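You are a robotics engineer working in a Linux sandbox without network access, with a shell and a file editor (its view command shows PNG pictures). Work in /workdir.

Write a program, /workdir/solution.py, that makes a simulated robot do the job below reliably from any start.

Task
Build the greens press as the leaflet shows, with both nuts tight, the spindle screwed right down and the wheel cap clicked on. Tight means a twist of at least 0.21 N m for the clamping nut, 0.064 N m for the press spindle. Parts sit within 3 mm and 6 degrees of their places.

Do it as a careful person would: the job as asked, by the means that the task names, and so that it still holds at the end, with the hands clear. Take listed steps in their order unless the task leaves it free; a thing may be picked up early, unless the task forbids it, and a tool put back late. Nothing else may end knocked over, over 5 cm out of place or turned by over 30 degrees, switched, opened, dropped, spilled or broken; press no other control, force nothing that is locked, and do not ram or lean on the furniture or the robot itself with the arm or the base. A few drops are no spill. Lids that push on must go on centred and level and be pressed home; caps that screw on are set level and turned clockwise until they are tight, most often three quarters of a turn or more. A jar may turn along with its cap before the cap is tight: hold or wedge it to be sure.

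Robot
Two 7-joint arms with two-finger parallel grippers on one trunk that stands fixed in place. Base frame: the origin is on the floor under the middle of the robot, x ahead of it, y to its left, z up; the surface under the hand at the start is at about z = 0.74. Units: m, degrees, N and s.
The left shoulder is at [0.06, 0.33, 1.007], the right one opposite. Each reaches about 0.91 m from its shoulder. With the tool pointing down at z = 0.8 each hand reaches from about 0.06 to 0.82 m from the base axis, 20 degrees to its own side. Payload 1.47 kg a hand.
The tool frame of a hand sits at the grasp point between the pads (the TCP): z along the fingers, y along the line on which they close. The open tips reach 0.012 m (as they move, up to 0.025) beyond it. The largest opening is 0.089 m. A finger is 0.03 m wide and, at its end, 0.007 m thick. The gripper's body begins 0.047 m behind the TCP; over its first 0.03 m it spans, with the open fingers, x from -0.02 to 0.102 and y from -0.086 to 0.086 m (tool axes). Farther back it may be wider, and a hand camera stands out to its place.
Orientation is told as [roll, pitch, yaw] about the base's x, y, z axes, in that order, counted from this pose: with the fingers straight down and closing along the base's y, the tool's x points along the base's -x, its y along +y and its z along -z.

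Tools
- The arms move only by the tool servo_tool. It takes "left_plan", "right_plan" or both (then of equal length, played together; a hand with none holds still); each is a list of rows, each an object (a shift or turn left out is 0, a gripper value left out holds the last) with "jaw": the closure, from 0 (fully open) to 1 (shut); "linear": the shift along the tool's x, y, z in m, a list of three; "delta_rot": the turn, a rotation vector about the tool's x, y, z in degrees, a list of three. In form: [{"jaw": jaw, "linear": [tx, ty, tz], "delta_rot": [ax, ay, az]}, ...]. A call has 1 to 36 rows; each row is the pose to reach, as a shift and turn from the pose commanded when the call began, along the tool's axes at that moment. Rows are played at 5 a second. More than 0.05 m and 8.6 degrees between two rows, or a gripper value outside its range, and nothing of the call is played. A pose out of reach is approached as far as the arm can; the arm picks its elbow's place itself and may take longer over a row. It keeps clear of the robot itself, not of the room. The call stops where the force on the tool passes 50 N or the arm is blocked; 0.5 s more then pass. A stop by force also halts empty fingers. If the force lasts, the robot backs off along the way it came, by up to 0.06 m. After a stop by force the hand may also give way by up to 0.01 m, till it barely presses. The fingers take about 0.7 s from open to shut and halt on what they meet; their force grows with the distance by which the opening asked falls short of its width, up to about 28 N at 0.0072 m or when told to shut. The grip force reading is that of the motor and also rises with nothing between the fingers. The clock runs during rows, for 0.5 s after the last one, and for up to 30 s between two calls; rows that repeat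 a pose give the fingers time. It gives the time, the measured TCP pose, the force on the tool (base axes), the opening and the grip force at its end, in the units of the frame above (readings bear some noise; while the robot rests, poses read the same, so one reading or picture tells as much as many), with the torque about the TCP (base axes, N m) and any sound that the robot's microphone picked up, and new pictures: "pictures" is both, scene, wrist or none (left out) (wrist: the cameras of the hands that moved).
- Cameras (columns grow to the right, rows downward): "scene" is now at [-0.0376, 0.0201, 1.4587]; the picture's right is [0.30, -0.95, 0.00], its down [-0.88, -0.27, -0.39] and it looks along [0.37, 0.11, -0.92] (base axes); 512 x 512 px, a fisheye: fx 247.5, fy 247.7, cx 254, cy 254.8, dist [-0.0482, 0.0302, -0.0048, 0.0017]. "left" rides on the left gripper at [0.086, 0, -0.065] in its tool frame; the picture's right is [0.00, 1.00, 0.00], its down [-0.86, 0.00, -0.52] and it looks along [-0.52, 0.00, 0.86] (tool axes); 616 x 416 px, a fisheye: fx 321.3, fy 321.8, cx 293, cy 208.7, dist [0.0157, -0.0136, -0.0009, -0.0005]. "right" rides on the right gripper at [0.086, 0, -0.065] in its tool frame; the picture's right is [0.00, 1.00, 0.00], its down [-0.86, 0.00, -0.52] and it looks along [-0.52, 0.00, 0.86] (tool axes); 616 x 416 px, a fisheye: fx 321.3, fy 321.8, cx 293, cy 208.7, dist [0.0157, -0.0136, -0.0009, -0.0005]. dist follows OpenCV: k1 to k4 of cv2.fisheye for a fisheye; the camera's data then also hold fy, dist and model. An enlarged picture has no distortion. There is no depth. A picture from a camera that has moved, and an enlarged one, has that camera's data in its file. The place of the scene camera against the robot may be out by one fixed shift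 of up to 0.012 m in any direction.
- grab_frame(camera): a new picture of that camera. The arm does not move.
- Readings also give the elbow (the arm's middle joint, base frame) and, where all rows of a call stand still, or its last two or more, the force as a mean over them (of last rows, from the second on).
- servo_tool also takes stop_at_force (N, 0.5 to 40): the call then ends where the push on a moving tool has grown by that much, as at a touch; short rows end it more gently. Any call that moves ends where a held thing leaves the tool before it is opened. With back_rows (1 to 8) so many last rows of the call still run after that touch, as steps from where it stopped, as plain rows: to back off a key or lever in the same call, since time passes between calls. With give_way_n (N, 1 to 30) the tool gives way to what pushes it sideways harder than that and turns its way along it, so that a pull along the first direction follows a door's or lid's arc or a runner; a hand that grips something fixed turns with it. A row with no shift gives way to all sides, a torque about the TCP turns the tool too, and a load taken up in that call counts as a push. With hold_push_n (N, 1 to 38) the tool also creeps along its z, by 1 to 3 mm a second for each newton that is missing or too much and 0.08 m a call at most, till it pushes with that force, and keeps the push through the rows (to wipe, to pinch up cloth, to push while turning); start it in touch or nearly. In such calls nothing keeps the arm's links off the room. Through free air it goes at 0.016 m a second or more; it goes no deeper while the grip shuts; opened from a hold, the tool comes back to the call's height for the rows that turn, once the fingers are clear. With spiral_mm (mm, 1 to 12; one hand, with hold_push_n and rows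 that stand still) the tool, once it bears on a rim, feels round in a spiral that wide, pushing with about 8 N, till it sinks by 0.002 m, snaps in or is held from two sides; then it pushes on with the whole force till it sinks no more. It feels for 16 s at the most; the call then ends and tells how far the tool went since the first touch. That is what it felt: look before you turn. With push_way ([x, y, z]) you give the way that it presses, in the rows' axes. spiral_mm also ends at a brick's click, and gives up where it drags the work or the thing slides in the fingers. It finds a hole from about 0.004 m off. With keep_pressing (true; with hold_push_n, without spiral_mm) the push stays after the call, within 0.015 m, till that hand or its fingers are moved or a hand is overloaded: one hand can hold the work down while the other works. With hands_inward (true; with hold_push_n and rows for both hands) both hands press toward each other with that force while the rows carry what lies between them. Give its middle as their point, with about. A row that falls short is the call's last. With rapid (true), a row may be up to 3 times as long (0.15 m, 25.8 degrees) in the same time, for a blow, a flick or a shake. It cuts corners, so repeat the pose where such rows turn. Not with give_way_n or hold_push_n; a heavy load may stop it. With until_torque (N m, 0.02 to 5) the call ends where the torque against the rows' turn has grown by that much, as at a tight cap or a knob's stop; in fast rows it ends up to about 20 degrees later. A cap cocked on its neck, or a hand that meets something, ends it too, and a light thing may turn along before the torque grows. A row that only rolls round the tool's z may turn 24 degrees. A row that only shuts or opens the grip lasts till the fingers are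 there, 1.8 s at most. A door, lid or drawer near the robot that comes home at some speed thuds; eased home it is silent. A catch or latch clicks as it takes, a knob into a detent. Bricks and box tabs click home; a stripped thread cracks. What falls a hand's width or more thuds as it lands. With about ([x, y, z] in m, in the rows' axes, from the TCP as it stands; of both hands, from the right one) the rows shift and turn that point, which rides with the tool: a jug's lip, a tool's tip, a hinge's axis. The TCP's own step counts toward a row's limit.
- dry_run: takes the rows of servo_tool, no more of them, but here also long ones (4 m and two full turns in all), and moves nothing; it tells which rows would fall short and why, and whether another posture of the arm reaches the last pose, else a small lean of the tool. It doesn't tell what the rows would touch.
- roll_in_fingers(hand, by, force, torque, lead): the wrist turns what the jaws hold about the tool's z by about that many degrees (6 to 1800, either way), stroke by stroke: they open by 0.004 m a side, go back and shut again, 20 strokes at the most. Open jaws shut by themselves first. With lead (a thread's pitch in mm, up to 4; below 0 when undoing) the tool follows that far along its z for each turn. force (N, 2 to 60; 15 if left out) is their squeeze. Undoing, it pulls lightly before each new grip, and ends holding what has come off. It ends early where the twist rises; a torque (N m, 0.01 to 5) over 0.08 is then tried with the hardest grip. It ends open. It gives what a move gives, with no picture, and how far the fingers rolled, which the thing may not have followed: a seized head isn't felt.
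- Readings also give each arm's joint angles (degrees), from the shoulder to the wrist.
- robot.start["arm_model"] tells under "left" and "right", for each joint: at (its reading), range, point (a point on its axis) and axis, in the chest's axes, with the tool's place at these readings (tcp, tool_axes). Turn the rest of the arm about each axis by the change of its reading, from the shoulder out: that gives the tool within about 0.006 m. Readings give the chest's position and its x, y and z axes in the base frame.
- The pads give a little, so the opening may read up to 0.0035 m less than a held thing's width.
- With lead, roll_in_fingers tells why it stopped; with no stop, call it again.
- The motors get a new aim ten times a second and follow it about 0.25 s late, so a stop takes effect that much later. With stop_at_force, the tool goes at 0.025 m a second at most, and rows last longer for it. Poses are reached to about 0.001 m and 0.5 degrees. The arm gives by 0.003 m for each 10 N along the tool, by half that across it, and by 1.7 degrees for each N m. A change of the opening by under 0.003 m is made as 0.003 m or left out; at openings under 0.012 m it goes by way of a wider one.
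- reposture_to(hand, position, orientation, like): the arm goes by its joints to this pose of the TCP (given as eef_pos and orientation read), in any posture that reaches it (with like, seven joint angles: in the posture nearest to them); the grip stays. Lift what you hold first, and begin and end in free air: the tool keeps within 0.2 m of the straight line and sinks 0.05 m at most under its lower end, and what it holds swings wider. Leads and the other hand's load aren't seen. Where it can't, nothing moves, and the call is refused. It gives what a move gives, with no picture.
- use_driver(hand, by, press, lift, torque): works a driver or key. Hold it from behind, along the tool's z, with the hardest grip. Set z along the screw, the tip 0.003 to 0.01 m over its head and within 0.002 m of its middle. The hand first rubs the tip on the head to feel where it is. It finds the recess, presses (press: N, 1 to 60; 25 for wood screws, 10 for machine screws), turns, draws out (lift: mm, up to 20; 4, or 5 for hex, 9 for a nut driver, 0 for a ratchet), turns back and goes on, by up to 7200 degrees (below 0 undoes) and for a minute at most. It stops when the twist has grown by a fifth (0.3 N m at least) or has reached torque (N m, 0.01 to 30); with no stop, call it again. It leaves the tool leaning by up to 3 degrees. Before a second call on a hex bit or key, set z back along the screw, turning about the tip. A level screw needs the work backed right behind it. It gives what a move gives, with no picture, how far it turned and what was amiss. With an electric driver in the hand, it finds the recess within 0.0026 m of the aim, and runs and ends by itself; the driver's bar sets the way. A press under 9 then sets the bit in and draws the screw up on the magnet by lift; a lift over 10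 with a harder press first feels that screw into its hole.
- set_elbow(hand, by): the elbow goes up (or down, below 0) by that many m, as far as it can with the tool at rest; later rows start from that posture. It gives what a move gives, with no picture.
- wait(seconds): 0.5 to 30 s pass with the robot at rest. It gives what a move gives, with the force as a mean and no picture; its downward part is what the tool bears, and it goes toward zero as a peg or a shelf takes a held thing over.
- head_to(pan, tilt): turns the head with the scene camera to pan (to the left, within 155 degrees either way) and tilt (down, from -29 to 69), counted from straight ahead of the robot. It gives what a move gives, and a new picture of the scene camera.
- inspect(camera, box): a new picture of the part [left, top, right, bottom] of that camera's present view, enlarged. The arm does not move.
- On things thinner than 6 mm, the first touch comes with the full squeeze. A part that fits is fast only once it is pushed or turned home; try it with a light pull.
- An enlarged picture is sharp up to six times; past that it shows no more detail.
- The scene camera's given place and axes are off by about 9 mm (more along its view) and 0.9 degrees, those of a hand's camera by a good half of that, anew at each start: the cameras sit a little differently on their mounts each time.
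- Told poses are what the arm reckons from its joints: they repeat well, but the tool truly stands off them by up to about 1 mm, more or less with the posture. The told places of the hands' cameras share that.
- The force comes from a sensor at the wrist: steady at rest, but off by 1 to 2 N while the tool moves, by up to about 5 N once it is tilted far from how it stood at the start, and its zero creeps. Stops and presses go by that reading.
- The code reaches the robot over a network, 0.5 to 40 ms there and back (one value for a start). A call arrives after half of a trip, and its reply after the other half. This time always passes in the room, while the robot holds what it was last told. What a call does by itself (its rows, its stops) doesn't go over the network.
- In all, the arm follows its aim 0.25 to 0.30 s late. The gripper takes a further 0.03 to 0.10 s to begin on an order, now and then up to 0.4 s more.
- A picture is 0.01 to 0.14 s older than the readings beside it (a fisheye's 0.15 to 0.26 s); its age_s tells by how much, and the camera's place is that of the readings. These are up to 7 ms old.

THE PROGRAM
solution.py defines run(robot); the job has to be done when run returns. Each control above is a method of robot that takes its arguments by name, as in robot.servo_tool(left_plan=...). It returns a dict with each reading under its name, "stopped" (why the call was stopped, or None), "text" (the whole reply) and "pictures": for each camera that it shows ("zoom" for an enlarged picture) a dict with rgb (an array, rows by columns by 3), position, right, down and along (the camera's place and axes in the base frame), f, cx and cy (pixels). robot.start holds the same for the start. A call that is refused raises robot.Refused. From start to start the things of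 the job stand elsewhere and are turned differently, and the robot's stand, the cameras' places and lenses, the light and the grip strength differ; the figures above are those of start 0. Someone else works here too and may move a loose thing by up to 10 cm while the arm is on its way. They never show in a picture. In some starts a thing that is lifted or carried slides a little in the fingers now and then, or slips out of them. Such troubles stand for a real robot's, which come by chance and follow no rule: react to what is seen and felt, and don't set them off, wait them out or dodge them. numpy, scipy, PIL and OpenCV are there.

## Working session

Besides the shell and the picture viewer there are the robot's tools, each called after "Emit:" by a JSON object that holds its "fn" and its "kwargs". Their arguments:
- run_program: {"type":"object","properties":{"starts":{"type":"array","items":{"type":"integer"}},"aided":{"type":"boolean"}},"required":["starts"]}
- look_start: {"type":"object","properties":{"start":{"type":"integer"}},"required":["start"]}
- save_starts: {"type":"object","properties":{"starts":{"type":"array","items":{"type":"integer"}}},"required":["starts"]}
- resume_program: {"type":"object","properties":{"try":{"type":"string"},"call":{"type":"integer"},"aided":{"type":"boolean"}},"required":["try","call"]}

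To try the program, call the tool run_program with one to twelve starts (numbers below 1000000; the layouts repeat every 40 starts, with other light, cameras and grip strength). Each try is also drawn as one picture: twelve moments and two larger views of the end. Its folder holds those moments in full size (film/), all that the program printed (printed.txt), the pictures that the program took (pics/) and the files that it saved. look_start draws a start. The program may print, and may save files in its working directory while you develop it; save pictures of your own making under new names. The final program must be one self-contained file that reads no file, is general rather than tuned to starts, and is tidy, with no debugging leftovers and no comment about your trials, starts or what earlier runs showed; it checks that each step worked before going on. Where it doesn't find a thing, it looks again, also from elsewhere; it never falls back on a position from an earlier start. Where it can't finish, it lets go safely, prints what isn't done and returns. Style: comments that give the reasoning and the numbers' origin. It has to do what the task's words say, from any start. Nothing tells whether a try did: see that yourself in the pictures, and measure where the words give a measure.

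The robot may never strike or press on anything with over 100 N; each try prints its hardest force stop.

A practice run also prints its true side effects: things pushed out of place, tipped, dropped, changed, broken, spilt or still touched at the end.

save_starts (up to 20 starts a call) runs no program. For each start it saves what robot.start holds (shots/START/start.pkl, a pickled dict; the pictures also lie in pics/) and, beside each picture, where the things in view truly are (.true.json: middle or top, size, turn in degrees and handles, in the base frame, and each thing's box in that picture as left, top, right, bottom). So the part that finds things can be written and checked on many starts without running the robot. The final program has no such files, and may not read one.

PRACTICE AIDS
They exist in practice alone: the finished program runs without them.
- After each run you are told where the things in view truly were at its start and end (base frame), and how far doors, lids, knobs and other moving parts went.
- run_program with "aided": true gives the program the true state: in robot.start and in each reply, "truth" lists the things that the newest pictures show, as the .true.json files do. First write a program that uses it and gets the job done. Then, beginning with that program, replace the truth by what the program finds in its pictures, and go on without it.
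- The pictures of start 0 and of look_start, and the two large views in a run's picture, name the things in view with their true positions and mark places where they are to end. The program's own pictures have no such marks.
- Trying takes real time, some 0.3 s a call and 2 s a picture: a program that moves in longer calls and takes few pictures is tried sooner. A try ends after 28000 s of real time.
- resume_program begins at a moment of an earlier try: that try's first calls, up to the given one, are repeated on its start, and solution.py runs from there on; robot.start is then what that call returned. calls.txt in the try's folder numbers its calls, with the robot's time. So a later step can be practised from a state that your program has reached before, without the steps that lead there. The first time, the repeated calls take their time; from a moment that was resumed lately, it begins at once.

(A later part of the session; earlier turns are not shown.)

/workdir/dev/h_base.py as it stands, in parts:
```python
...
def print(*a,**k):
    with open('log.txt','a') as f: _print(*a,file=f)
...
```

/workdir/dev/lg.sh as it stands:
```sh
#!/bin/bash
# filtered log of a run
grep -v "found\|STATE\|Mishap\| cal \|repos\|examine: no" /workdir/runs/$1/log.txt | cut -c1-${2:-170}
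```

Emit:
{"fn": "run_program", "kwargs": {"starts": [241,243,246,250,251,255], "aided": true}}

```text
start 241: the program ran to its end; ended at 1673 s after 738 calls; force stops 0; side effects: none; picture: runs/043_start241/film.png
truly, at the start (base frame, m): press stand middle [0.653, 0.232, 0.83], turned -87.0 degrees; drip dish middle [0.696, 0.483, 0.754], turned -83.0 degrees; cross trivet middle [0.605, 0.669, 0.746], turned -49.0 degrees; strainer cup middle [0.498, 0.51, 0.77], turned -102.0 degrees; press plate middle [0.7, 0.014, 0.777], turned -88.0 degrees; long sleeve middle [0.79, 0.695, 0.803], turned -112.0 degrees; cross beam middle [0.44, 0.253, 0.746], turned -88.0 degrees; short spacer middle [0.499, -0.122, 0.748], turned -102.0 degrees; thick washer middle [0.697, -0.106, 0.744], turned 54.0 degrees; long sleeve middle [0.768, 0.643, 0.803], turned -112.0 degrees; cross beam middle [0.52, 0.24, 0.746], turned -90.0 degrees; short spacer middle [0.52, -0.066, 0.748], turned -85.0 degrees; thick washer middle [0.443, -0.066, 0.744], turned -174.0 degrees; square bush middle [0.82, -0.066, 0.753], turned 27.0 degrees; hand wheel middle [0.559, 0.029, 0.749], turned -85.0 degrees; clamping nut middle [0.571, -0.063, 0.748], turned -27.0 degrees
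truly, at the end (base frame, m): press stand middle [0.653, 0.232, 0.83], turned -87.0 degrees; drip dish middle [0.653, 0.233, 0.764], turned -155.0 degrees; strainer cup middle [0.654, 0.232, 0.796], turned 161.0 degrees; press plate middle [0.654, 0.232, 0.807], turned -70.0 degrees; long sleeve middle [0.658, 0.127, 0.805], turned -170.0 degrees; cross beam middle [0.652, 0.232, 0.894], turned -87.0 degrees; short spacer middle [0.658, 0.127, 0.88], turned -72.0 degrees; thick washer middle [0.648, 0.337, 0.904], turned 88.0 degrees; long sleeve middle [0.648, 0.337, 0.805], turned -125.0 degrees; cross beam middle [0.653, 0.232, 0.866], turned -87.0 degrees; thick washer middle [0.658, 0.128, 0.904], turned -142.0 degrees; square bush middle [0.654, 0.231, 0.875], turned -87.0 degrees; hand wheel middle [0.559, 0.027, 0.749], turned -85.0 degrees; clamping nut middle [0.648, 0.337, 0.917], turned -28.0 degrees; clamping nut middle [0.658, 0.127, 0.917], turned 51.0 degrees; press spindle middle [0.861, -0.141, 0.755], turned 19.0 degrees
TROUBLE the strainer cup has slipped out
TROUBLE the square bush has slipped out
TROUBLE the clamping nut has slipped out
STEP TIMEOUT
calls 738 t2336 jmax [104.  86. 113. 146.  88. 113. 176.]

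start 243: the program ran to its end; ended at 1835 s after 788 calls; force stops 0; side effects: none; picture: runs/043_start243/film.png
truly, at the start (base frame, m): press stand middle [0.568, 0.138, 0.83], turned -83.0 degrees; drip dish middle [0.57, 0.394, 0.754], turned -90.0 degrees; cross trivet middle [0.521, 0.569, 0.746], turned -60.0 degrees; strainer cup middle [0.398, 0.402, 0.77], turned -82.0 degrees; press plate middle [0.611, -0.09, 0.777], turned -86.0 degrees; long sleeve middle [0.706, 0.481, 0.803], turned -90.0 degrees; cross beam middle [0.33, 0.166, 0.746], turned -86.0 degrees; short spacer middle [0.531, -0.193, 0.748], turned 110.0 degrees; thick washer middle [0.354, -0.297, 0.744], turned -95.0 degrees; long sleeve middle [0.706, 0.425, 0.803], turned -90.0 degrees; cross beam middle [0.425, 0.155, 0.746], turned -93.0 degrees; short spacer middle [0.355, -0.225, 0.748], turned -169.0 degrees; thick washer middle [0.412, -0.21, 0.744], turned -125.0 degrees; square bush middle [0.733, -0.137, 0.753], turned 16.0 degrees; hand wheel middle [0.439, -0.091, 0.749], turned -130.0 degrees; clamping nut middle [0.482, -0.214, 0.748], turned -95.0 degrees
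truly, at the end (base frame, m): press stand middle [0.568, 0.138, 0.83], turned -83.0 degrees; drip dish middle [0.567, 0.138, 0.764], turned -157.0 degrees; strainer cup middle [0.567, 0.138, 0.796], turned -152.0 degrees; press plate middle [0.568, 0.137, 0.807], turned -82.0 degrees; long sleeve middle [0.58, 0.034, 0.805], turned -129.0 degrees; cross beam middle [0.567, 0.138, 0.894], turned -83.0 degrees; thick washer middle [0.58, 0.034, 0.904], turned -58.0 degrees; long sleeve middle [0.556, 0.242, 0.805], turned -67.0 degrees; cross beam middle [0.568, 0.138, 0.866], turned -83.0 degrees; short spacer middle [0.58, 0.034, 0.88], turned -134.0 degrees; square bush middle [0.568, 0.138, 0.875], turned -83.0 degrees; hand wheel middle [0.568, 0.137, 0.927], turned -78.0 degrees; clamping nut middle [0.556, 0.242, 0.917], turned -87.0 degrees; clamping nut middle [0.58, 0.034, 0.917], turned 163.0 degrees; press spindle middle [0.568, 0.138, 0.898], turned -78.0 degrees; wheel cap middle [0.569, 0.138, 0.944], turned 118.0 degrees
TROUBLE the press plate has slipped out
TROUBLE the press spindle didn't come along: stopped in row 3 (left hand): the held thing left the tool; the commanded pose is now the measured one
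TROUBLE the hand wheel has slipped out
TROUBLE the hand wheel has slipped out
calls 788 t2691 jmax [ 99.  64.  57. 154.  88.  85. 158.]

start 246: the program ran to its end; ended at 1626 s after 776 calls; force stops 0; side effects: none; picture: runs/043_start246/film.png
truly, at the start (base frame, m): press stand middle [0.682, 0.154, 0.83], turned -91.0 degrees; drip dish middle [0.682, 0.382, 0.754], turned -91.0 degrees; cross trivet middle [0.624, 0.605, 0.746], turned 138.0 degrees; strainer cup middle [0.483, 0.39, 0.77], turned -92.0 degrees; press plate middle [0.699, -0.075, 0.777], turned -89.0 degrees; long sleeve middle [0.831, 0.548, 0.803], turned -81.0 degrees; cross beam middle [0.434, 0.162, 0.746], turned -91.0 degrees; short spacer middle [0.63, -0.285, 0.748], turned 53.0 degrees; thick washer middle [0.49, -0.206, 0.744], turned -123.0 degrees; long sleeve middle [0.84, 0.493, 0.803], turned -81.0 degrees; cross beam middle [0.553, 0.17, 0.746], turned -92.0 degrees; short spacer middle [0.434, -0.296, 0.748], turned -59.0 degrees; thick washer middle [0.427, -0.227, 0.744], turned 102.0 degrees; square bush middle [0.805, -0.297, 0.753], turned 21.0 degrees; hand wheel middle [0.553, -0.101, 0.749], turned -94.0 degrees; clamping nut middle [0.566, -0.204, 0.748], turned 94.0 degrees
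truly, at the end (base frame, m): press stand middle [0.682, 0.154, 0.83], turned -91.0 degrees; drip dish middle [0.683, 0.154, 0.764], turned 161.0 degrees; strainer cup middle [0.682, 0.154, 0.796], turned 177.0 degrees; press plate middle [0.682, 0.154, 0.807], turned -75.0 degrees; long sleeve middle [0.68, 0.049, 0.805], turned -112.0 degrees; cross beam middle [0.682, 0.154, 0.894], turned -91.0 degrees; thick washer middle [0.552, -0.046, 0.751], turned -113.0 degrees; long sleeve middle [0.685, 0.259, 0.805], turned -112.0 degrees; cross beam middle [0.683, 0.155, 0.866], turned -91.0 degrees; short spacer middle [0.68, 0.049, 0.88], turned 16.0 degrees; thick washer middle [0.427, -0.227, 0.744], turned 102.0 degrees; square bush middle [0.683, 0.154, 0.875], turned 90.0 degrees; hand wheel middle [0.553, -0.101, 0.749], turned -94.0 degrees; clamping nut middle [0.566, -0.204, 0.748], turned 94.0 degrees; clamping nut middle [0.569, -0.272, 0.748], turned -48.0 degrees; press spindle middle [0.712, -0.205, 0.787], turned -109.0 degrees
TROUBLE the short spacer has slipped out
TROUBLE the short spacer has slipped out
TROUBLE the thick washer has slipped out
TROUBLE the thick washer is gone from its place
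TROUBLE the fingers didn't get hold of the thick washer
TROUBLE the thick washer is gone from its place
STEP TIMEOUT
calls 776 t1914 jmax [102.  83.  66. 144.  51.  94. 150.]

start 250: the program ran to its end; ended at 1400 s after 677 calls; force stops 0; side effects: none; picture: runs/043_start250/film.png
truly, at the start (base frame, m): press stand middle [0.671, 0.127, 0.83], turned -93.0 degrees; drip dish middle [0.763, 0.395, 0.754], turned -76.0 degrees; cross trivet middle [0.625, 0.572, 0.746], turned -51.0 degrees; strainer cup middle [0.504, 0.385, 0.77], turned -80.0 degrees; press plate middle [0.685, -0.085, 0.777], turned -90.0 degrees; long sleeve middle [0.771, 0.588, 0.803], turned -93.0 degrees; cross beam middle [0.453, 0.142, 0.746], turned 88.0 degrees; short spacer middle [0.66, -0.25, 0.748], turned -104.0 degrees; thick washer middle [0.455, -0.301, 0.744], turned -31.0 degrees; long sleeve middle [0.768, 0.532, 0.803], turned -93.0 degrees; cross beam middle [0.517, 0.141, 0.746], turned -92.0 degrees; short spacer middle [0.616, -0.29, 0.748], turned 63.0 degrees; thick washer middle [0.597, -0.195, 0.744], turned -91.0 degrees; square bush middle [0.798, -0.239, 0.753], turned -178.0 degrees; hand wheel middle [0.548, -0.108, 0.749], turned -89.0 degrees; clamping nut middle [0.539, -0.212, 0.748], turned -170.0 degrees
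truly, at the end (base frame, m): press stand middle [0.671, 0.127, 0.83], turned -93.0 degrees; drip dish middle [0.67, 0.127, 0.764], turned -124.0 degrees; cross trivet middle [0.67, 0.127, 0.76], turned -139.0 degrees; strainer cup middle [0.67, 0.128, 0.796], turned -174.0 degrees; press plate middle [0.671, 0.127, 0.807], turned -78.0 degrees; long sleeve middle [0.664, 0.022, 0.805], turned 156.0 degrees; cross beam middle [0.568, 0.136, 0.751], turned 87.0 degrees; short spacer middle [0.677, 0.232, 0.88], turned -3.0 degrees; thick washer middle [0.455, -0.301, 0.744], turned -31.0 degrees; long sleeve middle [0.677, 0.232, 0.805], turned -127.0 degrees; cross beam middle [0.671, 0.128, 0.866], turned -93.0 degrees; short spacer middle [0.664, 0.022, 0.88], turned 137.0 degrees; thick washer middle [0.597, -0.195, 0.744], turned -91.0 degrees; square bush middle [0.671, 0.128, 0.875], turned -3.0 degrees; hand wheel middle [0.548, -0.108, 0.749], turned -89.0 degrees; clamping nut middle [0.539, -0.212, 0.748], turned -170.0 degrees
TROUBLE the long sleeve has slipped out
TROUBLE the square bush has slipped out
TROUBLE the cross beam has slipped out
TROUBLE no hand can take the cross beam to its place
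TROUBLE no hand can take the cross beam to its place
TROUBLE no hand can take the cross beam to its place
TROUBLE no hand can take the cross beam to its place
TROUBLE no hand can take the cross beam to its place
TROUBLE it went wrong too often
calls 677 t1758 jmax [ 81.  55.  65. 144.  44.  86. 152.]

start 251: the program ran to its end; ended at 2231 s after 954 calls; force stops 0; side effects: none; picture: runs/043_start251/film.png
truly, at the start (base frame, m): press stand middle [0.63, 0.14, 0.83], turned -92.0 degrees; drip dish middle [0.632, 0.379, 0.754], turned -93.0 degrees; cross trivet middle [0.475, 0.608, 0.746], turned 111.0 degrees; strainer cup middle [0.426, 0.354, 0.77], turned -96.0 degrees; press plate middle [0.64, -0.086, 0.777], turned -84.0 degrees; long sleeve middle [0.668, 0.556, 0.803], turned -78.0 degrees; cross beam middle [0.401, 0.124, 0.746], turned -91.0 degrees; short spacer middle [0.482, -0.253, 0.748], turned -54.0 degrees; thick washer middle [0.433, -0.242, 0.744], turned 123.0 degrees; long sleeve middle [0.679, 0.501, 0.803], turned -78.0 degrees; cross beam middle [0.47, 0.139, 0.746], turned -90.0 degrees; short spacer middle [0.467, -0.336, 0.748], turned -137.0 degrees; thick washer middle [0.671, -0.193, 0.744], turned 113.0 degrees; square bush middle [0.77, -0.177, 0.753], turned -102.0 degrees; hand wheel middle [0.495, -0.068, 0.749], turned -90.0 degrees; clamping nut middle [0.502, -0.175, 0.748], turned -8.0 degrees
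truly, at the end (base frame, m): press stand middle [0.63, 0.14, 0.83], turned -92.0 degrees; drip dish middle [0.631, 0.139, 0.764], turned -140.0 degrees; strainer cup middle [0.63, 0.14, 0.796], turned -171.0 degrees; press plate middle [0.629, 0.139, 0.807], turned -74.0 degrees; long sleeve middle [0.634, 0.245, 0.805], turned -97.0 degrees; cross beam middle [0.63, 0.14, 0.894], turned -92.0 degrees; thick washer middle [0.626, 0.035, 0.904], turned -22.0 degrees; long sleeve middle [0.626, 0.035, 0.805], turned 34.0 degrees; cross beam middle [0.63, 0.14, 0.866], turned -92.0 degrees; short spacer middle [0.626, 0.035, 0.88], turned -94.0 degrees; thick washer middle [0.634, 0.245, 0.905], turned 141.0 degrees; square bush middle [0.631, 0.14, 0.875], turned -4.0 degrees; hand wheel middle [0.631, 0.14, 0.927], turned -77.0 degrees; clamping nut middle [0.634, 0.245, 0.917], turned 136.0 degrees; clamping nut middle [0.626, 0.035, 0.917], turned 160.0 degrees; press spindle middle [0.631, 0.14, 0.898], turned -166.0 degrees
TROUBLE the press plate has slipped out
TROUBLE the long sleeve has slipped out
TROUBLE the fingers didn't get hold of the long sleeve
TROUBLE the long sleeve is gone from its place
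TROUBLE the thick washer has slipped out
calls 954 t3413 jmax [119.  85. 138. 152.  93. 112. 176.]

start 255: the program ran to its end; ended at 1571 s after 713 calls; force stops 0; side effects: none; picture: runs/043_start255/film.png
truly, at the start (base frame, m): press stand middle [0.681, 0.142, 0.83], turned -81.0 degrees; drip dish middle [0.675, 0.388, 0.754], turned -86.0 degrees; cross trivet middle [0.572, 0.605, 0.746], turned 128.0 degrees; strainer cup middle [0.487, 0.392, 0.77], turned 80.0 degrees; press plate middle [0.676, -0.092, 0.777], turned -87.0 degrees; long sleeve middle [0.754, 0.568, 0.803], turned -87.0 degrees; cross beam middle [0.426, 0.154, 0.746], turned -90.0 degrees; short spacer middle [0.441, -0.217, 0.748], turned 44.0 degrees; thick washer middle [0.691, -0.329, 0.744], turned 8.0 degrees; long sleeve middle [0.757, 0.512, 0.803], turned -87.0 degrees; cross beam middle [0.519, 0.146, 0.746], turned -94.0 degrees; short spacer middle [0.768, -0.156, 0.748], turned 90.0 degrees; thick washer middle [0.513, -0.17, 0.744], turned -178.0 degrees; square bush middle [0.447, -0.112, 0.753], turned 69.0 degrees; hand wheel middle [0.54, -0.075, 0.749], turned -90.0 degrees; clamping nut middle [0.662, -0.248, 0.748], turned -104.0 degrees
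truly, at the end (base frame, m): press stand middle [0.677, 0.14, 0.83], turned -83.0 degrees; drip dish middle [0.68, 0.14, 0.764], turned -172.0 degrees; cross trivet middle [0.679, 0.14, 0.76], turned 51.0 degrees; strainer cup middle [0.678, 0.141, 0.796], turned -36.0 degrees; press plate middle [0.677, 0.141, 0.807], turned -80.0 degrees; long sleeve middle [0.69, 0.035, 0.805], turned -115.0 degrees; cross beam middle [0.678, 0.139, 0.894], turned -83.0 degrees; short spacer middle [0.69, 0.035, 0.88], turned 82.0 degrees; thick washer middle [0.69, 0.035, 0.904], turned 30.0 degrees; long sleeve middle [0.665, 0.243, 0.805], turned -80.0 degrees; cross beam middle [0.678, 0.139, 0.866], turned -83.0 degrees; thick washer middle [0.665, 0.244, 0.904], turned -140.0 degrees; square bush middle [0.678, 0.138, 0.875], turned 98.0 degrees; hand wheel middle [0.54, -0.075, 0.749], turned -90.0 degrees; clamping nut middle [0.69, 0.035, 0.917], turned -67.0 degrees; clamping nut middle [0.664, 0.244, 0.917], turned 169.0 degrees
TROUBLE the cross trivet has slipped out
TROUBLE the strainer cup has slipped out
TROUBLE the left hand finds no way
TROUBLE the clamping nut didn't come along: stopped in row 4 (left hand): the held thing left the tool; the commanded pose is now the measured one
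TROUBLE the clamping nut has slipped out
STEP TIMEOUT
calls 713 t2213 jmax [ 82.  64.  67. 144.  52.  86. 165.]
```

```bash
cd /workdir; dev/lg.sh 043_start241 200 | sed -n '/=== step 15/,$p' | head -30; echo ----;  dev/lg.sh 043_start255 200 | sed -n '/=== step 15/,$p' | head -30
```

```text
----
```

```bash
cd /workdir; dev/lg.sh 043_start241 200 | tail -32; echo ----;  dev/lg.sh 043_start255 200 | tail -42
```

```text
  HUNT clamping nut 41s round 3 0.69(0.610 -0.039 z4 lean0 b-12) 0.49(0.665 0.129 z186 lean1 b85) 0.46(0.612 -0.046 z19 lean89 b113) 0.38(0.512 0.022 z25 lean89 b-5) 0.33(0.848 0.384 z52 lean89 b-10)
  o113 IDENT clamping nut at [ 0.61  -0.039  0.735] -> (0.609 -0.040 z9 lean180 b-141) TRUE (0.648 0.337 z177 tilt0 yaw-19.0) 2s
 pick clamping nut right (0.609 -0.040 z9 lean180 b-141) [99. 60. -0.] w32 roomy t1777 call 648
  o114 sight nut [0.1 0.8 0.0|-0.0 0.0 0.3] 1.00
  o115 take nut [0.1 -0.1 0.0|-0.0 0.0 0.0] 1.00
 set down (0.450 -0.130 z16 lean85 b-160) [ 20. -35.  -0.] TUMBLE
   #660 servo r {'stop_at_force': 5} z30.5 F [-2.3, 1.9, 2.7] w 0.0318 stopped in row 14 (right hand): FORCE;  
  o117 IDENT clamping nut at [ 0.443 -0.133  0.74 ] -> (0.442 -0.139 z15 lean90 b-160) TRUE (0.648 0.337 z177 tilt0 yaw-19.0) 8s
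 pick clamping nut left (0.442 -0.139 z15 lean90 b-160) [-156.  -30.    8.] w32 roomy t1834 call 669
  o118 sight nut [0.2 -0.2 0.0|-0.0 -0.0 0.2] 0.95
  o119 take nut [-0.1 -0.8 0.0|-0.0 -0.0 0.2] 0.99
 set down (0.578 -0.118 z5 lean35 b-20) [-20.  25.   0.] TUMBLE
   #683 servo l {'stop_at_force': 5} z29.0 F [0.6, -0.2, -0.2] w 0.0307 stopped in row 13 (left hand): FORCE;  
  o121 IDENT clamping nut at [ 0.583 -0.12   0.74 ] -> (0.572 -0.119 z9 lean0 b19) TRUE (0.648 0.337 z177 tilt0 yaw-19.0) 2s
 pick clamping nut left (0.572 -0.119 z9 lean0 b19) [-41.  10.  -0.] w30 roomy t1891 call 693
  o122 sight nut [-0.1 -0.4 0.0|-0.0 -0.0 -0.0] 0.99
  o123 take nut [0.2 0.1 0.0|-0.0 0.0 0.2] 1.00
  o124 feel_load nut [-0.4 -0.2 0.0|-0.0 -0.0 -0.0] 0.96
  o125 aim_at stand [0.4 0.2 0.0|0.0 0.0 0.0] 0.85
   #709 servo l {'stop_at_force': 5} z205.2 F [0.8, -0.4, -0.2] w 0.0318 stopped in row 12 (left hand): FORCE;  
  o126 let_go nut [-0.4 -0.2 0.0|0.0 0.0 -0.2] 1.00
  off [-0.1 -0.3 -0.0|-0.0 0.0 -60.2]
  o127 screw_down nut [0.0 0.3 0.0|0.0 0.0 -0.0] 0.97
   #720 roll_ l {'by': 1800, 'force': 15, 'torque': 0.3, 'lead': 1.25} z199.2 F [0.6, -0.3, -1.0] w 0.0477 fingers rolled: 1070.0 | strokes: 7 
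   #723 roll_ l {'by': 1800, 'force': 15, 'torque': 0.3, 'lead': 1.25} z195.4 F [0.7, -0.5, -1.2] w 0.0481 fingers rolled: 1070.0 | strokes: 7 
   #726 roll_ l {'by': 1800, 'force': 15, 'torque': 0.3, 'lead': 1.25} z194.5 F [0.5, -0.4, -0.8] w 0.0474 fingers rolled: 41.0 | strokes: 2 | stopped: the twist at the wrist rose to the torque asked 
   #730 servo l {'stop_at_force': 5} z209.8 F [0.4, -0.3, -0.1] w 0.0 stopped in row 16 (left hand): FORCE;  
  top clamping nut 1.0 (seat 168.0)
  o128 screw_down nut [-0.6 -0.2 0.0|0.0 0.0 -21.5] 0.99
   #737 roll_ l {'by': 1800, 'force': 15, 'torque': 0.3, 'lead': 1.25} z195.0 F [0.6, -0.4, -0.7] w 0.0448 fingers rolled: 1.0 | strokes: 2 | stopped: the twist at the wrist rose to the torque asked f
STEP TIMEOUT
calls 738 t2336 jmax [104.  86. 113. 146.  88. 113. 176.]
----
   #569 roll_ l {'by': 1800, 'force': 15, 'torque': 0.3, 'lead': 1.25} z197.5 F [-0.8, 0.6, 0.0] w 0.0476 fingers rolled: 21.0 | strokes: 2 | stopped: the twist at the wrist rose to the torque asked f
  top clamping nut -1.4 (seat 170.3)
=== step 14 clamping nut t1511 call 574
 pick clamping nut right (0.663 -0.248 z8 lean0 b48) [-12.   0.  -0.] w30 roomy t1511 call 574
  o99 sight nut [-1.1 -1.0 0.0|0.0 0.0 -1.1] 0.92
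  o100 take nut [-0.0 0.1 0.0|-0.0 0.0 -0.2] 0.82
 set down (0.495 0.060 z0 lean0 b120) [60.  0. -0.] 
   #586 servo r {'stop_at_force': 5} z27.0 F [0.3, -0.4, 1.0] w 0.032 stopped in row 14 (right hand): FORCE;  
  o101 let_go nut [0.1 0.7 0.0|0.0 0.0 0.2] 0.89
 pick clamping nut left (0.496 0.061 z8 lean0 b120) [ 0. 20. -0.] w30 roomy t1542 call 591
  o102 sight nut [0.1 0.9 0.0|0.0 0.0 0.1] 1.00
  o103 take nut [0.1 0.3 0.0|0.0 0.0 0.1] 1.00
  o104 feel_load nut [0.4 -0.2 0.0|-0.0 0.0 0.0] 1.00
  o105 aim_at stand [1.0 0.3 0.0|0.0 0.0 0.0] 0.90
   #606 servo l {'stop_at_force': 5} z212.5 F [-0.8, 0.6, 1.2] w 0.0308 stopped in row 12 (left hand): FORCE;  
   #609 servo l {'hold_push_n': 8, 'spiral_mm': 4} z207.6 F [-0.6, 0.7, 1.2] w 0.03 the left tool went since the first touch: [-0.0028, 0.0005, -0.0048] | stopped in row 5 (left hand): it sank and bea
  o106 let_go nut [-1.3 0.5 0.0|0.0 0.0 5.6] 0.97
  off [0.0 -0.1 -0.0|-0.0 -0.0 5.6]
  o107 screw_down nut [-0.8 -0.0 0.0|0.0 0.0 0.1] 0.96
   #620 roll_ l {'by': 1800, 'force': 15, 'torque': 0.3, 'lead': 1.25} z199.1 F [-1.3, 0.9, 0.3] w 0.0448 fingers rolled: 1070.0 | strokes: 7 
   #623 roll_ l {'by': 1800, 'force': 15, 'torque': 0.3, 'lead': 1.25} z194.5 F [-1.4, 1.0, 0.2] w 0.0468 fingers rolled: 1060.0 | strokes: 7 
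   #626 roll_ l {'by': 1800, 'force': 15, 'torque': 0.3, 'lead': 1.25} z194.5 F [-1.5, 0.9, 0.7] w 0.0476 fingers rolled: 21.0 | strokes: 2 | stopped: the twist at the wrist rose to the torque asked f
TROUBLE the left hand finds no way
=== step 14 clamping nut t1988 call 631
 pick clamping nut left (0.696 0.038 z176 lean0 b99) [-81.  30.  -0.] w30 roomy t1988 call 631
  o108 sight nut [0.5 -0.0 0.0|0.0 0.0 -13.5] 1.00
  o109 take nut [-0.3 -0.1 0.0|0.0 0.0 -0.2] 1.00
   #640 servo l {} z262.7 F [-2.3, 1.3, -0.3] w 0.0 stopped in row 4 (left hand): the held thing left the tool; the commanded pose is now the measured one 
TROUBLE the clamping nut didn't come along: stopped in row 4 (left hand): the held thing left the tool; the commanded pose is now the measured one
=== step 14 clamping nut t2010 call 644
  HUNT clamping nut 25s round 3 0.52(0.696 0.043 z184 lean1 b87) 0.48(0.542 -0.059 z25 lean92 b177) 0.41(0.685 0.014 z139 lean2 b29) 0.40(0.694 0.043 z167 lean1 b7) 0.40(0.847 0.294 z52 lean91 b175)
  o111 IDENT clamping nut at [0.696 0.043 0.916] -> (0.693 0.037 z180 lean4 b24) TRUE (0.693 0.037 z177 tilt0 yaw-66.0) 9s
 pick clamping nut left (0.693 0.037 z180 lean4 b24) [24. 17. -2.] w30 roomy t2110 call 671
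  o112 sight nut [1.2 0.5 0.0|-0.0 -0.0 0.7] 0.85
  o113 take nut [0.2 0.4 0.0|0.0 -0.0 -0.1] 0.84
 set down (0.493 0.057 z0 lean0 b0) [ 0. 20. -0.] 
   #681 servo l {} z259.2 F [-1.0, 1.0, 1.4] w 0.0 stopped in row 3 (left hand): the held thing left the tool; the commanded pose is now the measured one 
TROUBLE the clamping nut has slipped out
=== step 14 clamping nut t2135 call 685
  HUNT clamping nut 24s round 4 0.53(0.692 0.041 z183 lean1 b87) 0.50(0.690 0.030 z168 lean1 b24) 0.44(0.845 0.291 z46 lean90 b0) 0.38(0.545 -0.058 z25 lean88 b173) 0.35(0.544 -0.123 z26 lean92 b-83)
STEP TIMEOUT
calls 713 t2213 jmax [ 82.  64.  67. 144.  52.  86. 165.]
```

```bash
cd /workdir; dev/lg.sh 043_start246 230 | sed -n '/DROP thick/,$p' | head -40; echo ----;  dev/lg.sh 043_start250 230 | sed -n '/DROP cross beam/,$p' | head -14; echo; dev/lg.sh 043_start251 200 | sed -n '/DROP long/,/step 6/p' | head -40
```

```text
DROP thick washer row 7 (0.576 0.002 z96 lean0 b20)
TROUBLE the thick washer has slipped out
=== step 11 thick washer t1225 call 526
  HUNT thick washer 13s round 3 0.83(0.428 -0.228 z3 lean1 b0) 0.38(0.553 -0.056 z22 lean88 b5) 0.37(0.436 -0.228 z14 lean91 b-13) 0.37(0.554 -0.044 z15 lean91 b-69) 0.35(0.554 -0.046 z1 lean0 b0)
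  o88 IDENT thick washer at [ 0.428 -0.228  0.738] -> (0.426 -0.228 z4 lean0 b0) TRUE (0.427 -0.227 z4 tilt0 yaw102.0) 2s
  o90 IDENT thick washer at [ 0.553 -0.056  0.749] -> (0.551 -0.056 z30 lean90 b101) TRUE (0.552 -0.046 z11 tilt43 yaw-113.0) 6s
 pick thick washer right (0.551 -0.056 z30 lean90 b101) [101. -30.  -0.] w26 roomy t1321 call 562
  o91 sight washer [12.2 -5.2 0.0|-0.0 0.0 8.5] 0.47
   not as expected (0.563 -0.061 z30 lean90 b109)
 pick thick washer right (0.563 -0.061 z30 lean90 b109) [-71.  70.   0.] w26 roomy t1343 call 567
  o92 sight washer [-10.4 3.5 0.0|-0.0 0.0 3.8] 0.32
  o94 IDENT thick washer at [ 0.563 -0.061  0.758] -> None TRUE (0.552 -0.046 z11 tilt43 yaw-113.0) 7s
TROUBLE the thick washer is gone from its place
=== step 11 thick washer t1374 call 582
  HUNT thick washer 13s round 4 0.86(0.428 -0.228 z3 lean2 b0) 0.44(0.552 -0.044 z12 lean88 b-74) 0.41(0.429 -0.228 z13 lean89 b10) 0.37(0.694 0.265 z165 lean1 b89) 0.29(0.560 -0.055 z26 lean91 b149)
  o96 IDENT thick washer at [ 0.428 -0.228  0.738] -> (0.427 -0.228 z4 lean0 b0) TRUE (0.427 -0.227 z4 tilt0 yaw102.0) 1s
  o98 IDENT thick washer at [ 0.552 -0.044  0.74 ] -> None TRUE (0.552 -0.046 z11 tilt43 yaw-113.0) 6s
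  o100 IDENT thick washer at [ 0.429 -0.228  0.741] -> None TRUE (0.427 -0.227 z4 tilt0 yaw102.0) 1s
  o102 IDENT thick washer at [0.694 0.265 0.901] -> None TRUE (0.552 -0.046 z11 tilt43 yaw-113.0) 8s
  o104 IDENT thick washer at [ 0.56  -0.055  0.754] -> (0.553 -0.056 z29 lean90 b102) TRUE (0.552 -0.046 z11 tilt43 yaw-113.0) 7s
 pick thick washer right (0.553 -0.056 z29 lean90 b102) [102. -30.   0.] w26 roomy t1540 call 639
  o105 sight washer [9.6 -5.1 0.0|-0.0 -0.0 6.9] 0.49
   not as expected (0.562 -0.061 z29 lean90 b109)
 pick thick washer right (0.562 -0.061 z29 lean90 b109) [-71.  70.  -0.] w26 roomy t1564 call 646
  o106 sight washer [-9.4 3.1 0.0|0.0 -0.0 4.2] 0.32
  o108 IDENT thick washer at [ 0.562 -0.061  0.757] -> (0.552 -0.056 z30 lean86 b101) TRUE (0.552 -0.046 z11 tilt43 yaw-113.0) 7s
   not as expected (0.552 -0.056 z30 lean86 b101)
 pick thick washer right (0.552 -0.056 z30 lean86 b101) [ 97. -26.  -8.] w26 roomy t1597 call 660
  o109 sight washer [9.7 -5.7 0.0|-0.0 -0.0 8.7] 0.54
   not as expected (0.562 -0.062 z30 lean86 b110)
 pick thick washer right (0.562 -0.062 z30 lean86 b110) [106. -26.  -8.] w26 roomy t1613 call 666
  o110 sight washer [-0.9 -0.9 0.0|0.0 -0.0 7.9] 0.53
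TROUBLE the fingers didn't get hold of the thick washer
=== step 11 thick washer t1624 call 676
 pick thick washer right (0.560 -0.063 z30 lean86 b118) [-51.  55. -13.] w26 roomy t1625 call 676
  o111 sight washer [-4.2 5.4 0.0|-0.0 -0.0 7.7] 0.39
  o113 IDENT thick washer at [ 0.56  -0.063  0.758] -> None TRUE (0.552 -0.046 z11 tilt43 yaw-113.0) 7s
TROUBLE the thick washer is gone from its place
=== step 11 thick washer t1656 call 691
  HUNT thick washer 14s round 5 0.78(0.427 -0.226 z2 lean1 b-0) 0.49(0.553 -0.046 z11 lean90 b-90) 0.48(0.554 -0.046 z0 lean2 b0) 0.47(0.702 0.156 z175 lean88 b179) 0.36(0.436 -0.228 z13 lean90 b4)
----
DROP cross beam row 8 (0.605 0.132 z177 lean0 b87)
TROUBLE the cross beam has slipped out
=== step 10 cross beam t1189 call 472
  o74 locate_stand stand [0.1 -0.3 0.0|0.0 0.0 0.0] 0.92
  o75 locate_stand stand [0.0 -0.1 0.0|0.0 0.0 0.0] 0.85
  stand [0.6705 0.127 ] 86.53
  HUNT cross beam 8s round 3 0.47(0.675 0.123 z152 lean4 b87) 0.45(0.568 0.137 z7 lean0 b86) 0.42(0.674 0.152 z134 lean4 b86) 0.26(0.562 0.025 z15 lean2 b89) 0.18(0.610 0.144 z17 lean1 b111)
  o77 IDENT cross beam at [0.675 0.123 0.883] -> (0.671 0.126 z137 lean4 b86) TRUE (0.671 0.128 z126 tilt0 yaw-93.0) 10s
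TROUBLE no hand can take the cross beam to its place
=== step 10 cross beam t1276 call 510
  o78 locate_stand stand [0.1 0.1 0.0|0.0 0.0 0.0] 0.92
  o79 locate_stand stand [-0.1 0.3 0.0|0.0 0.0 0.0] 0.85
  stand [0.6705 0.1272] 86.47
  HUNT cross beam 9s round 4 0.45(0.569 0.136 z8 lean0 b86) 0.38(0.674 0.125 z150 lean1 b85) 0.17(0.667 0.028 z165 lean1 b86) 0.16(0.666 0.030 z137 lean2 b86) 0.16(0.680 0.235 z166 lean1 b85)

DROP long sleeve row 7 (0.643 0.296 z257 lean0 b11)
TROUBLE the long sleeve has slipped out
=== step 4 long sleeve t686 call 317
  HUNT long sleeve 16s round 2 0.76(0.684 0.260 z20 lean89 b87) 0.53(0.638 0.194 z45 lean90 b10) 0.50(0.694 0.105 z72 lean1 b-0) 0.47(0.667 0.558 z63 lean2 b0) 0.46(0.704 0.124 z73 lean1 b-0)
  o42 IDENT long sleeve at [0.684 0.26  0.749] -> (0.683 0.259 z19 lean90 b-94) TRUE (0.683 0.260 z20 tilt90 yaw176.0) 5s
  o44 IDENT long sleeve at [0.638 0.194 0.775] -> (0.640 0.206 z102 lean0 b-0) TRUE (0.683 0.260 z20 tilt90 yaw176.0) 11s
 pick long sleeve left (0.640 0.206 z102 lean0 b-0) [15. 30.  0.] w22 roomy t799 call 351
  o45 sight sleeve [-5.8 -5.2 0.0|-0.0 0.0 0.0] 0.53
TROUBLE the fingers didn't get hold of the long sleeve
=== step 4 long sleeve t826 call 362
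 pick long sleeve left (0.634 0.201 z102 lean0 b-0) [60. 30.  0.] w22 roomy t827 call 362
  o46 sight sleeve [-8.8 4.1 0.0|-0.0 0.0 0.0] 0.41
  o48 IDENT long sleeve at [0.634 0.201 0.788] -> None TRUE (0.683 0.260 z20 tilt90 yaw176.0) 14s
TROUBLE the long sleeve is gone from its place
=== step 4 long sleeve t863 call 376
  HUNT long sleeve 24s round 3 0.90(0.684 0.260 z20 lean90 b86) 0.60(0.667 0.557 z61 lean1 b0) 0.50(0.638 0.194 z74 lean3 b-0) 0.49(0.640 0.195 z44 lean89 b-171) 0.41(0.631 0.193 z100 lean1 b0)
  o50 IDENT long sleeve at [0.684 0.26  0.75 ] -> (0.683 0.259 z20 lean90 b-94) TRUE (0.683 0.260 z20 tilt90 yaw176.0) 12s
  o52 IDENT long sleeve at [0.667 0.557 0.746] -> (0.668 0.556 z63 lean0 b0) TRUE (0.668 0.556 z63 tilt0 yaw-78.0) 10s
 pick long sleeve left (0.683 0.259 z20 lean90 b-94) [ 60. -10.  -0.] w8 roomy t1042 call 411
  o53 sight sleeve [0.1 -0.6 0.0|-0.0 -0.0 -0.0] 0.76
  o54 take sleeve [0.4 2.8 0.0|0.0 -0.0 -2.1] 0.13
 set down (0.448 -0.170 z19 lean94 b146) [-60.  -5.  -0.] TUMBLE
   #422 servo l {'stop_at_force': 5} z31.3 F [-1.9, -0.9, -0.3] w 0.0204 stopped in row 14 (left hand): FORCE;  
  o56 IDENT long sleeve at [ 0.403 -0.14   0.74 ] -> (0.403 -0.139 z11 lean90 b120) TRUE (0.403 -0.138 z10 tilt90 yaw30.0) 5s
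 pick long sleeve left (0.668 0.556 z63 lean0 b0) [30. 30.  0.] w22 roomy t1105 call 431
  o57 sight sleeve [-0.0 -0.2 0.0|-0.0 0.0 0.0] 0.97
  o58 take sleeve [-0.1 0.1 0.0|-0.0 0.0 -0.0] 0.84
  o59 feel_load sleeve [0.0 -0.3 0.0|0.0 -0.0 0.1] 0.82
  o60 aim_at stand [0.1 -0.4 0.0|0.0 0.0 0.0] 0.85
  o61 let_go sleeve [-0.2 -0.3 0.0|0.0 -0.0 0.0] 0.97
  off [-0.0 -0.7 0.0|0.0 -0.0 -105.0]
=== step 5 long sleeve t1156 call 452
 pick long sleeve left (0.403 -0.139 z11 lean90 b120) [-58.  30.  -5.] w22 roomy t1160 call 452
  o62 sight sleeve [-0.4 1.3 0.0|0.0 0.0 0.2] 0.87
  o63 take sleeve [1.0 -0.9 0.0|-0.0 0.0 0.7] 0.84
 set down (0.403 -0.140 z0 lean0 b0) [-182.  -60.   -1.] 
   #463 servo l {'stop_at_force': 5} z87.7 F [-1.4, -0.5, 1.4] w 0.0204 stopped in row 14 (left hand): FORCE;  
  o64 let_go sleeve [3.0 -0.4 0.0|0.0 -0.0 -0.0] 0.90
 pick long sleeve left (0.406 -0.141 z55 lean0 b-0) [-75.  30.  -0.] w22 roomy t1186 call 468
  o65 sight sleeve [-3.0 0.0 0.0|0.0 -0.0 -0.0] 0.96
```

```bash
cd /workdir; cat runs/03[78]*/log.txt runs/043*/log.txt | grep -E "^  o[0-9]+ (sight|let_go|take|feel_load|aim_at|screw_down|locate_stand)" | awk '{k=$2" "$3; a[k]=a[k]" "$NF} END{for(k in a) print k, a[k]}' | python3 -c "
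import sys,numpy as np
for l in sorted(sys.stdin):
    p=l.split(); v=np.sort([float(x) for x in p[2:]])
    if p[0] in('sight','let_go','locate_stand','aim_at'): print(p[0],p[1],len(v),'med %.2f'%np.median(v),'low',v[:7])
"; ls runs/04*/exam*.pkl runs/039*/exam*.pkl | wc -l; cat dev/st.py; du -sh runs; df -h /workdir | tail -1
```

```text
aim_at beam 14 med 0.95 low [0.76 0.85 0.87 0.92 0.94 0.95 0.95]
aim_at bush 8 med 0.71 low [0.66 0.68 0.7  0.71 0.71 0.72 0.75]
aim_at spindle 7 med 0.90 low [0.77 0.81 0.85 0.9  0.92 0.96 0.96]
aim_at stand 105 med 0.84 low [0.   0.   0.   0.   0.   0.66 0.67]
let_go beam 27 med 0.95 low [0.91 0.91 0.91 0.92 0.92 0.93 0.94]
let_go bush 21 med 0.93 low [0.82 0.84 0.85 0.87 0.88 0.91 0.91]
let_go cap 7 med 0.99 low [0.93 0.98 0.99 0.99 0.99 0.99 1.  ]
let_go cup 22 med 0.80 low [0.72 0.74 0.74 0.75 0.75 0.76 0.77]
let_go dish 23 med 0.73 low [0.58 0.61 0.62 0.62 0.66 0.66 0.67]
let_go nut 26 med 0.98 low [0.89 0.9  0.92 0.92 0.93 0.94 0.96]
let_go plate 15 med 0.81 low [0.71 0.72 0.73 0.74 0.77 0.79 0.81]
let_go sleeve 30 med 0.97 low [0.9  0.93 0.94 0.95 0.95 0.96 0.96]
let_go spacer 35 med 0.97 low [0.87 0.88 0.89 0.89 0.9  0.9  0.91]
let_go spindle 31 med 0.82 low [0.28 0.28 0.31 0.32 0.37 0.65 0.68]
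let_go trivet 18 med 0.75 low [0.71 0.71 0.72 0.73 0.74 0.74 0.74]
let_go washer 28 med 0.99 low [0.96 0.96 0.97 0.97 0.98 0.98 0.98]
let_go wheel 8 med 0.94 low [0.93 0.93 0.93 0.94 0.94 0.95 0.95]
locate_stand stand 98 med 0.88 low [0.59 0.6  0.63 0.64 0.68 0.69 0.7 ]
sight beam 28 med 0.96 low [0.92 0.93 0.93 0.93 0.93 0.94 0.94]
sight bush 24 med 0.91 low [0.76 0.76 0.81 0.81 0.81 0.81 0.86]
sight cap 7 med 0.96 low [0.95 0.95 0.95 0.96 0.98 0.98 0.98]
sight cup 27 med 0.77 low [0.39 0.41 0.56 0.65 0.67 0.68 0.69]
sight dish 23 med 0.79 low [0.7  0.71 0.71 0.73 0.73 0.75 0.75]
sight nut 31 med 0.97 low [0.85 0.88 0.89 0.89 0.9  0.92 0.93]
sight plate 17 med 0.89 low [0.74 0.8  0.85 0.85 0.86 0.88 0.88]
sight sleeve 41 med 0.96 low [0.02 0.22 0.41 0.44 0.44 0.53 0.76]
sight spacer 39 med 0.90 low [0.85 0.85 0.86 0.86 0.88 0.88 0.88]
sight spindle 59 med 0.77 low [0.14 0.21 0.21 0.22 0.24 0.24 0.25]
sight trivet 20 med 0.83 low [0.7  0.72 0.74 0.74 0.76 0.76 0.76]
sight washer 37 med 0.97 low [0.32 0.32 0.39 0.47 0.49 0.53 0.54]
sight wheel 14 med 0.94 low [0.4  0.41 0.42 0.92 0.93 0.94 0.94]
228
exec(open('/workdir/dev/sv.py').read())
class Fake:
    def __init__(s): s.start=pickle.load(open('/workdir/shots/0/start.pkl','rb'))
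def state(run,tag):
    folder=glob.glob(f'/workdir/runs/{run}*')[0]
    d=pickle.load(open(f'{folder}/state_{tag}.pkl','rb')); w=Workplace(Fake())
    w.things=[Thing(SHAPES[n],p) for n,p,_ in d['things']]; w.loose=[t for t,(_,_,l) in zip(w.things,d['things']) if l]
    w.survey=Survey([unpack(v) for v in pickle.load(open(f'{folder}/survey.pkl','rb'))])
    return w,[w.things[i] for i in d['extra'] or []]
def show(w,path='/tmp/v.png',cols=3):
    ims=[]
    for v in w.survey.views:
        v.hidden_by=[]; ims.append(overlay(v,[(t.shape,t.pose) for t in w.things]))
    while len(ims)%cols: ims.append(ims[0]*0)
    cv2.imwrite(path,np.vstack([np.hstack(ims[i:i+cols]) for i in range(0,len(ims),cols)])[...,::-1])
8.4G	runs
/dev/vda        252G   11G   72G  13% /
```

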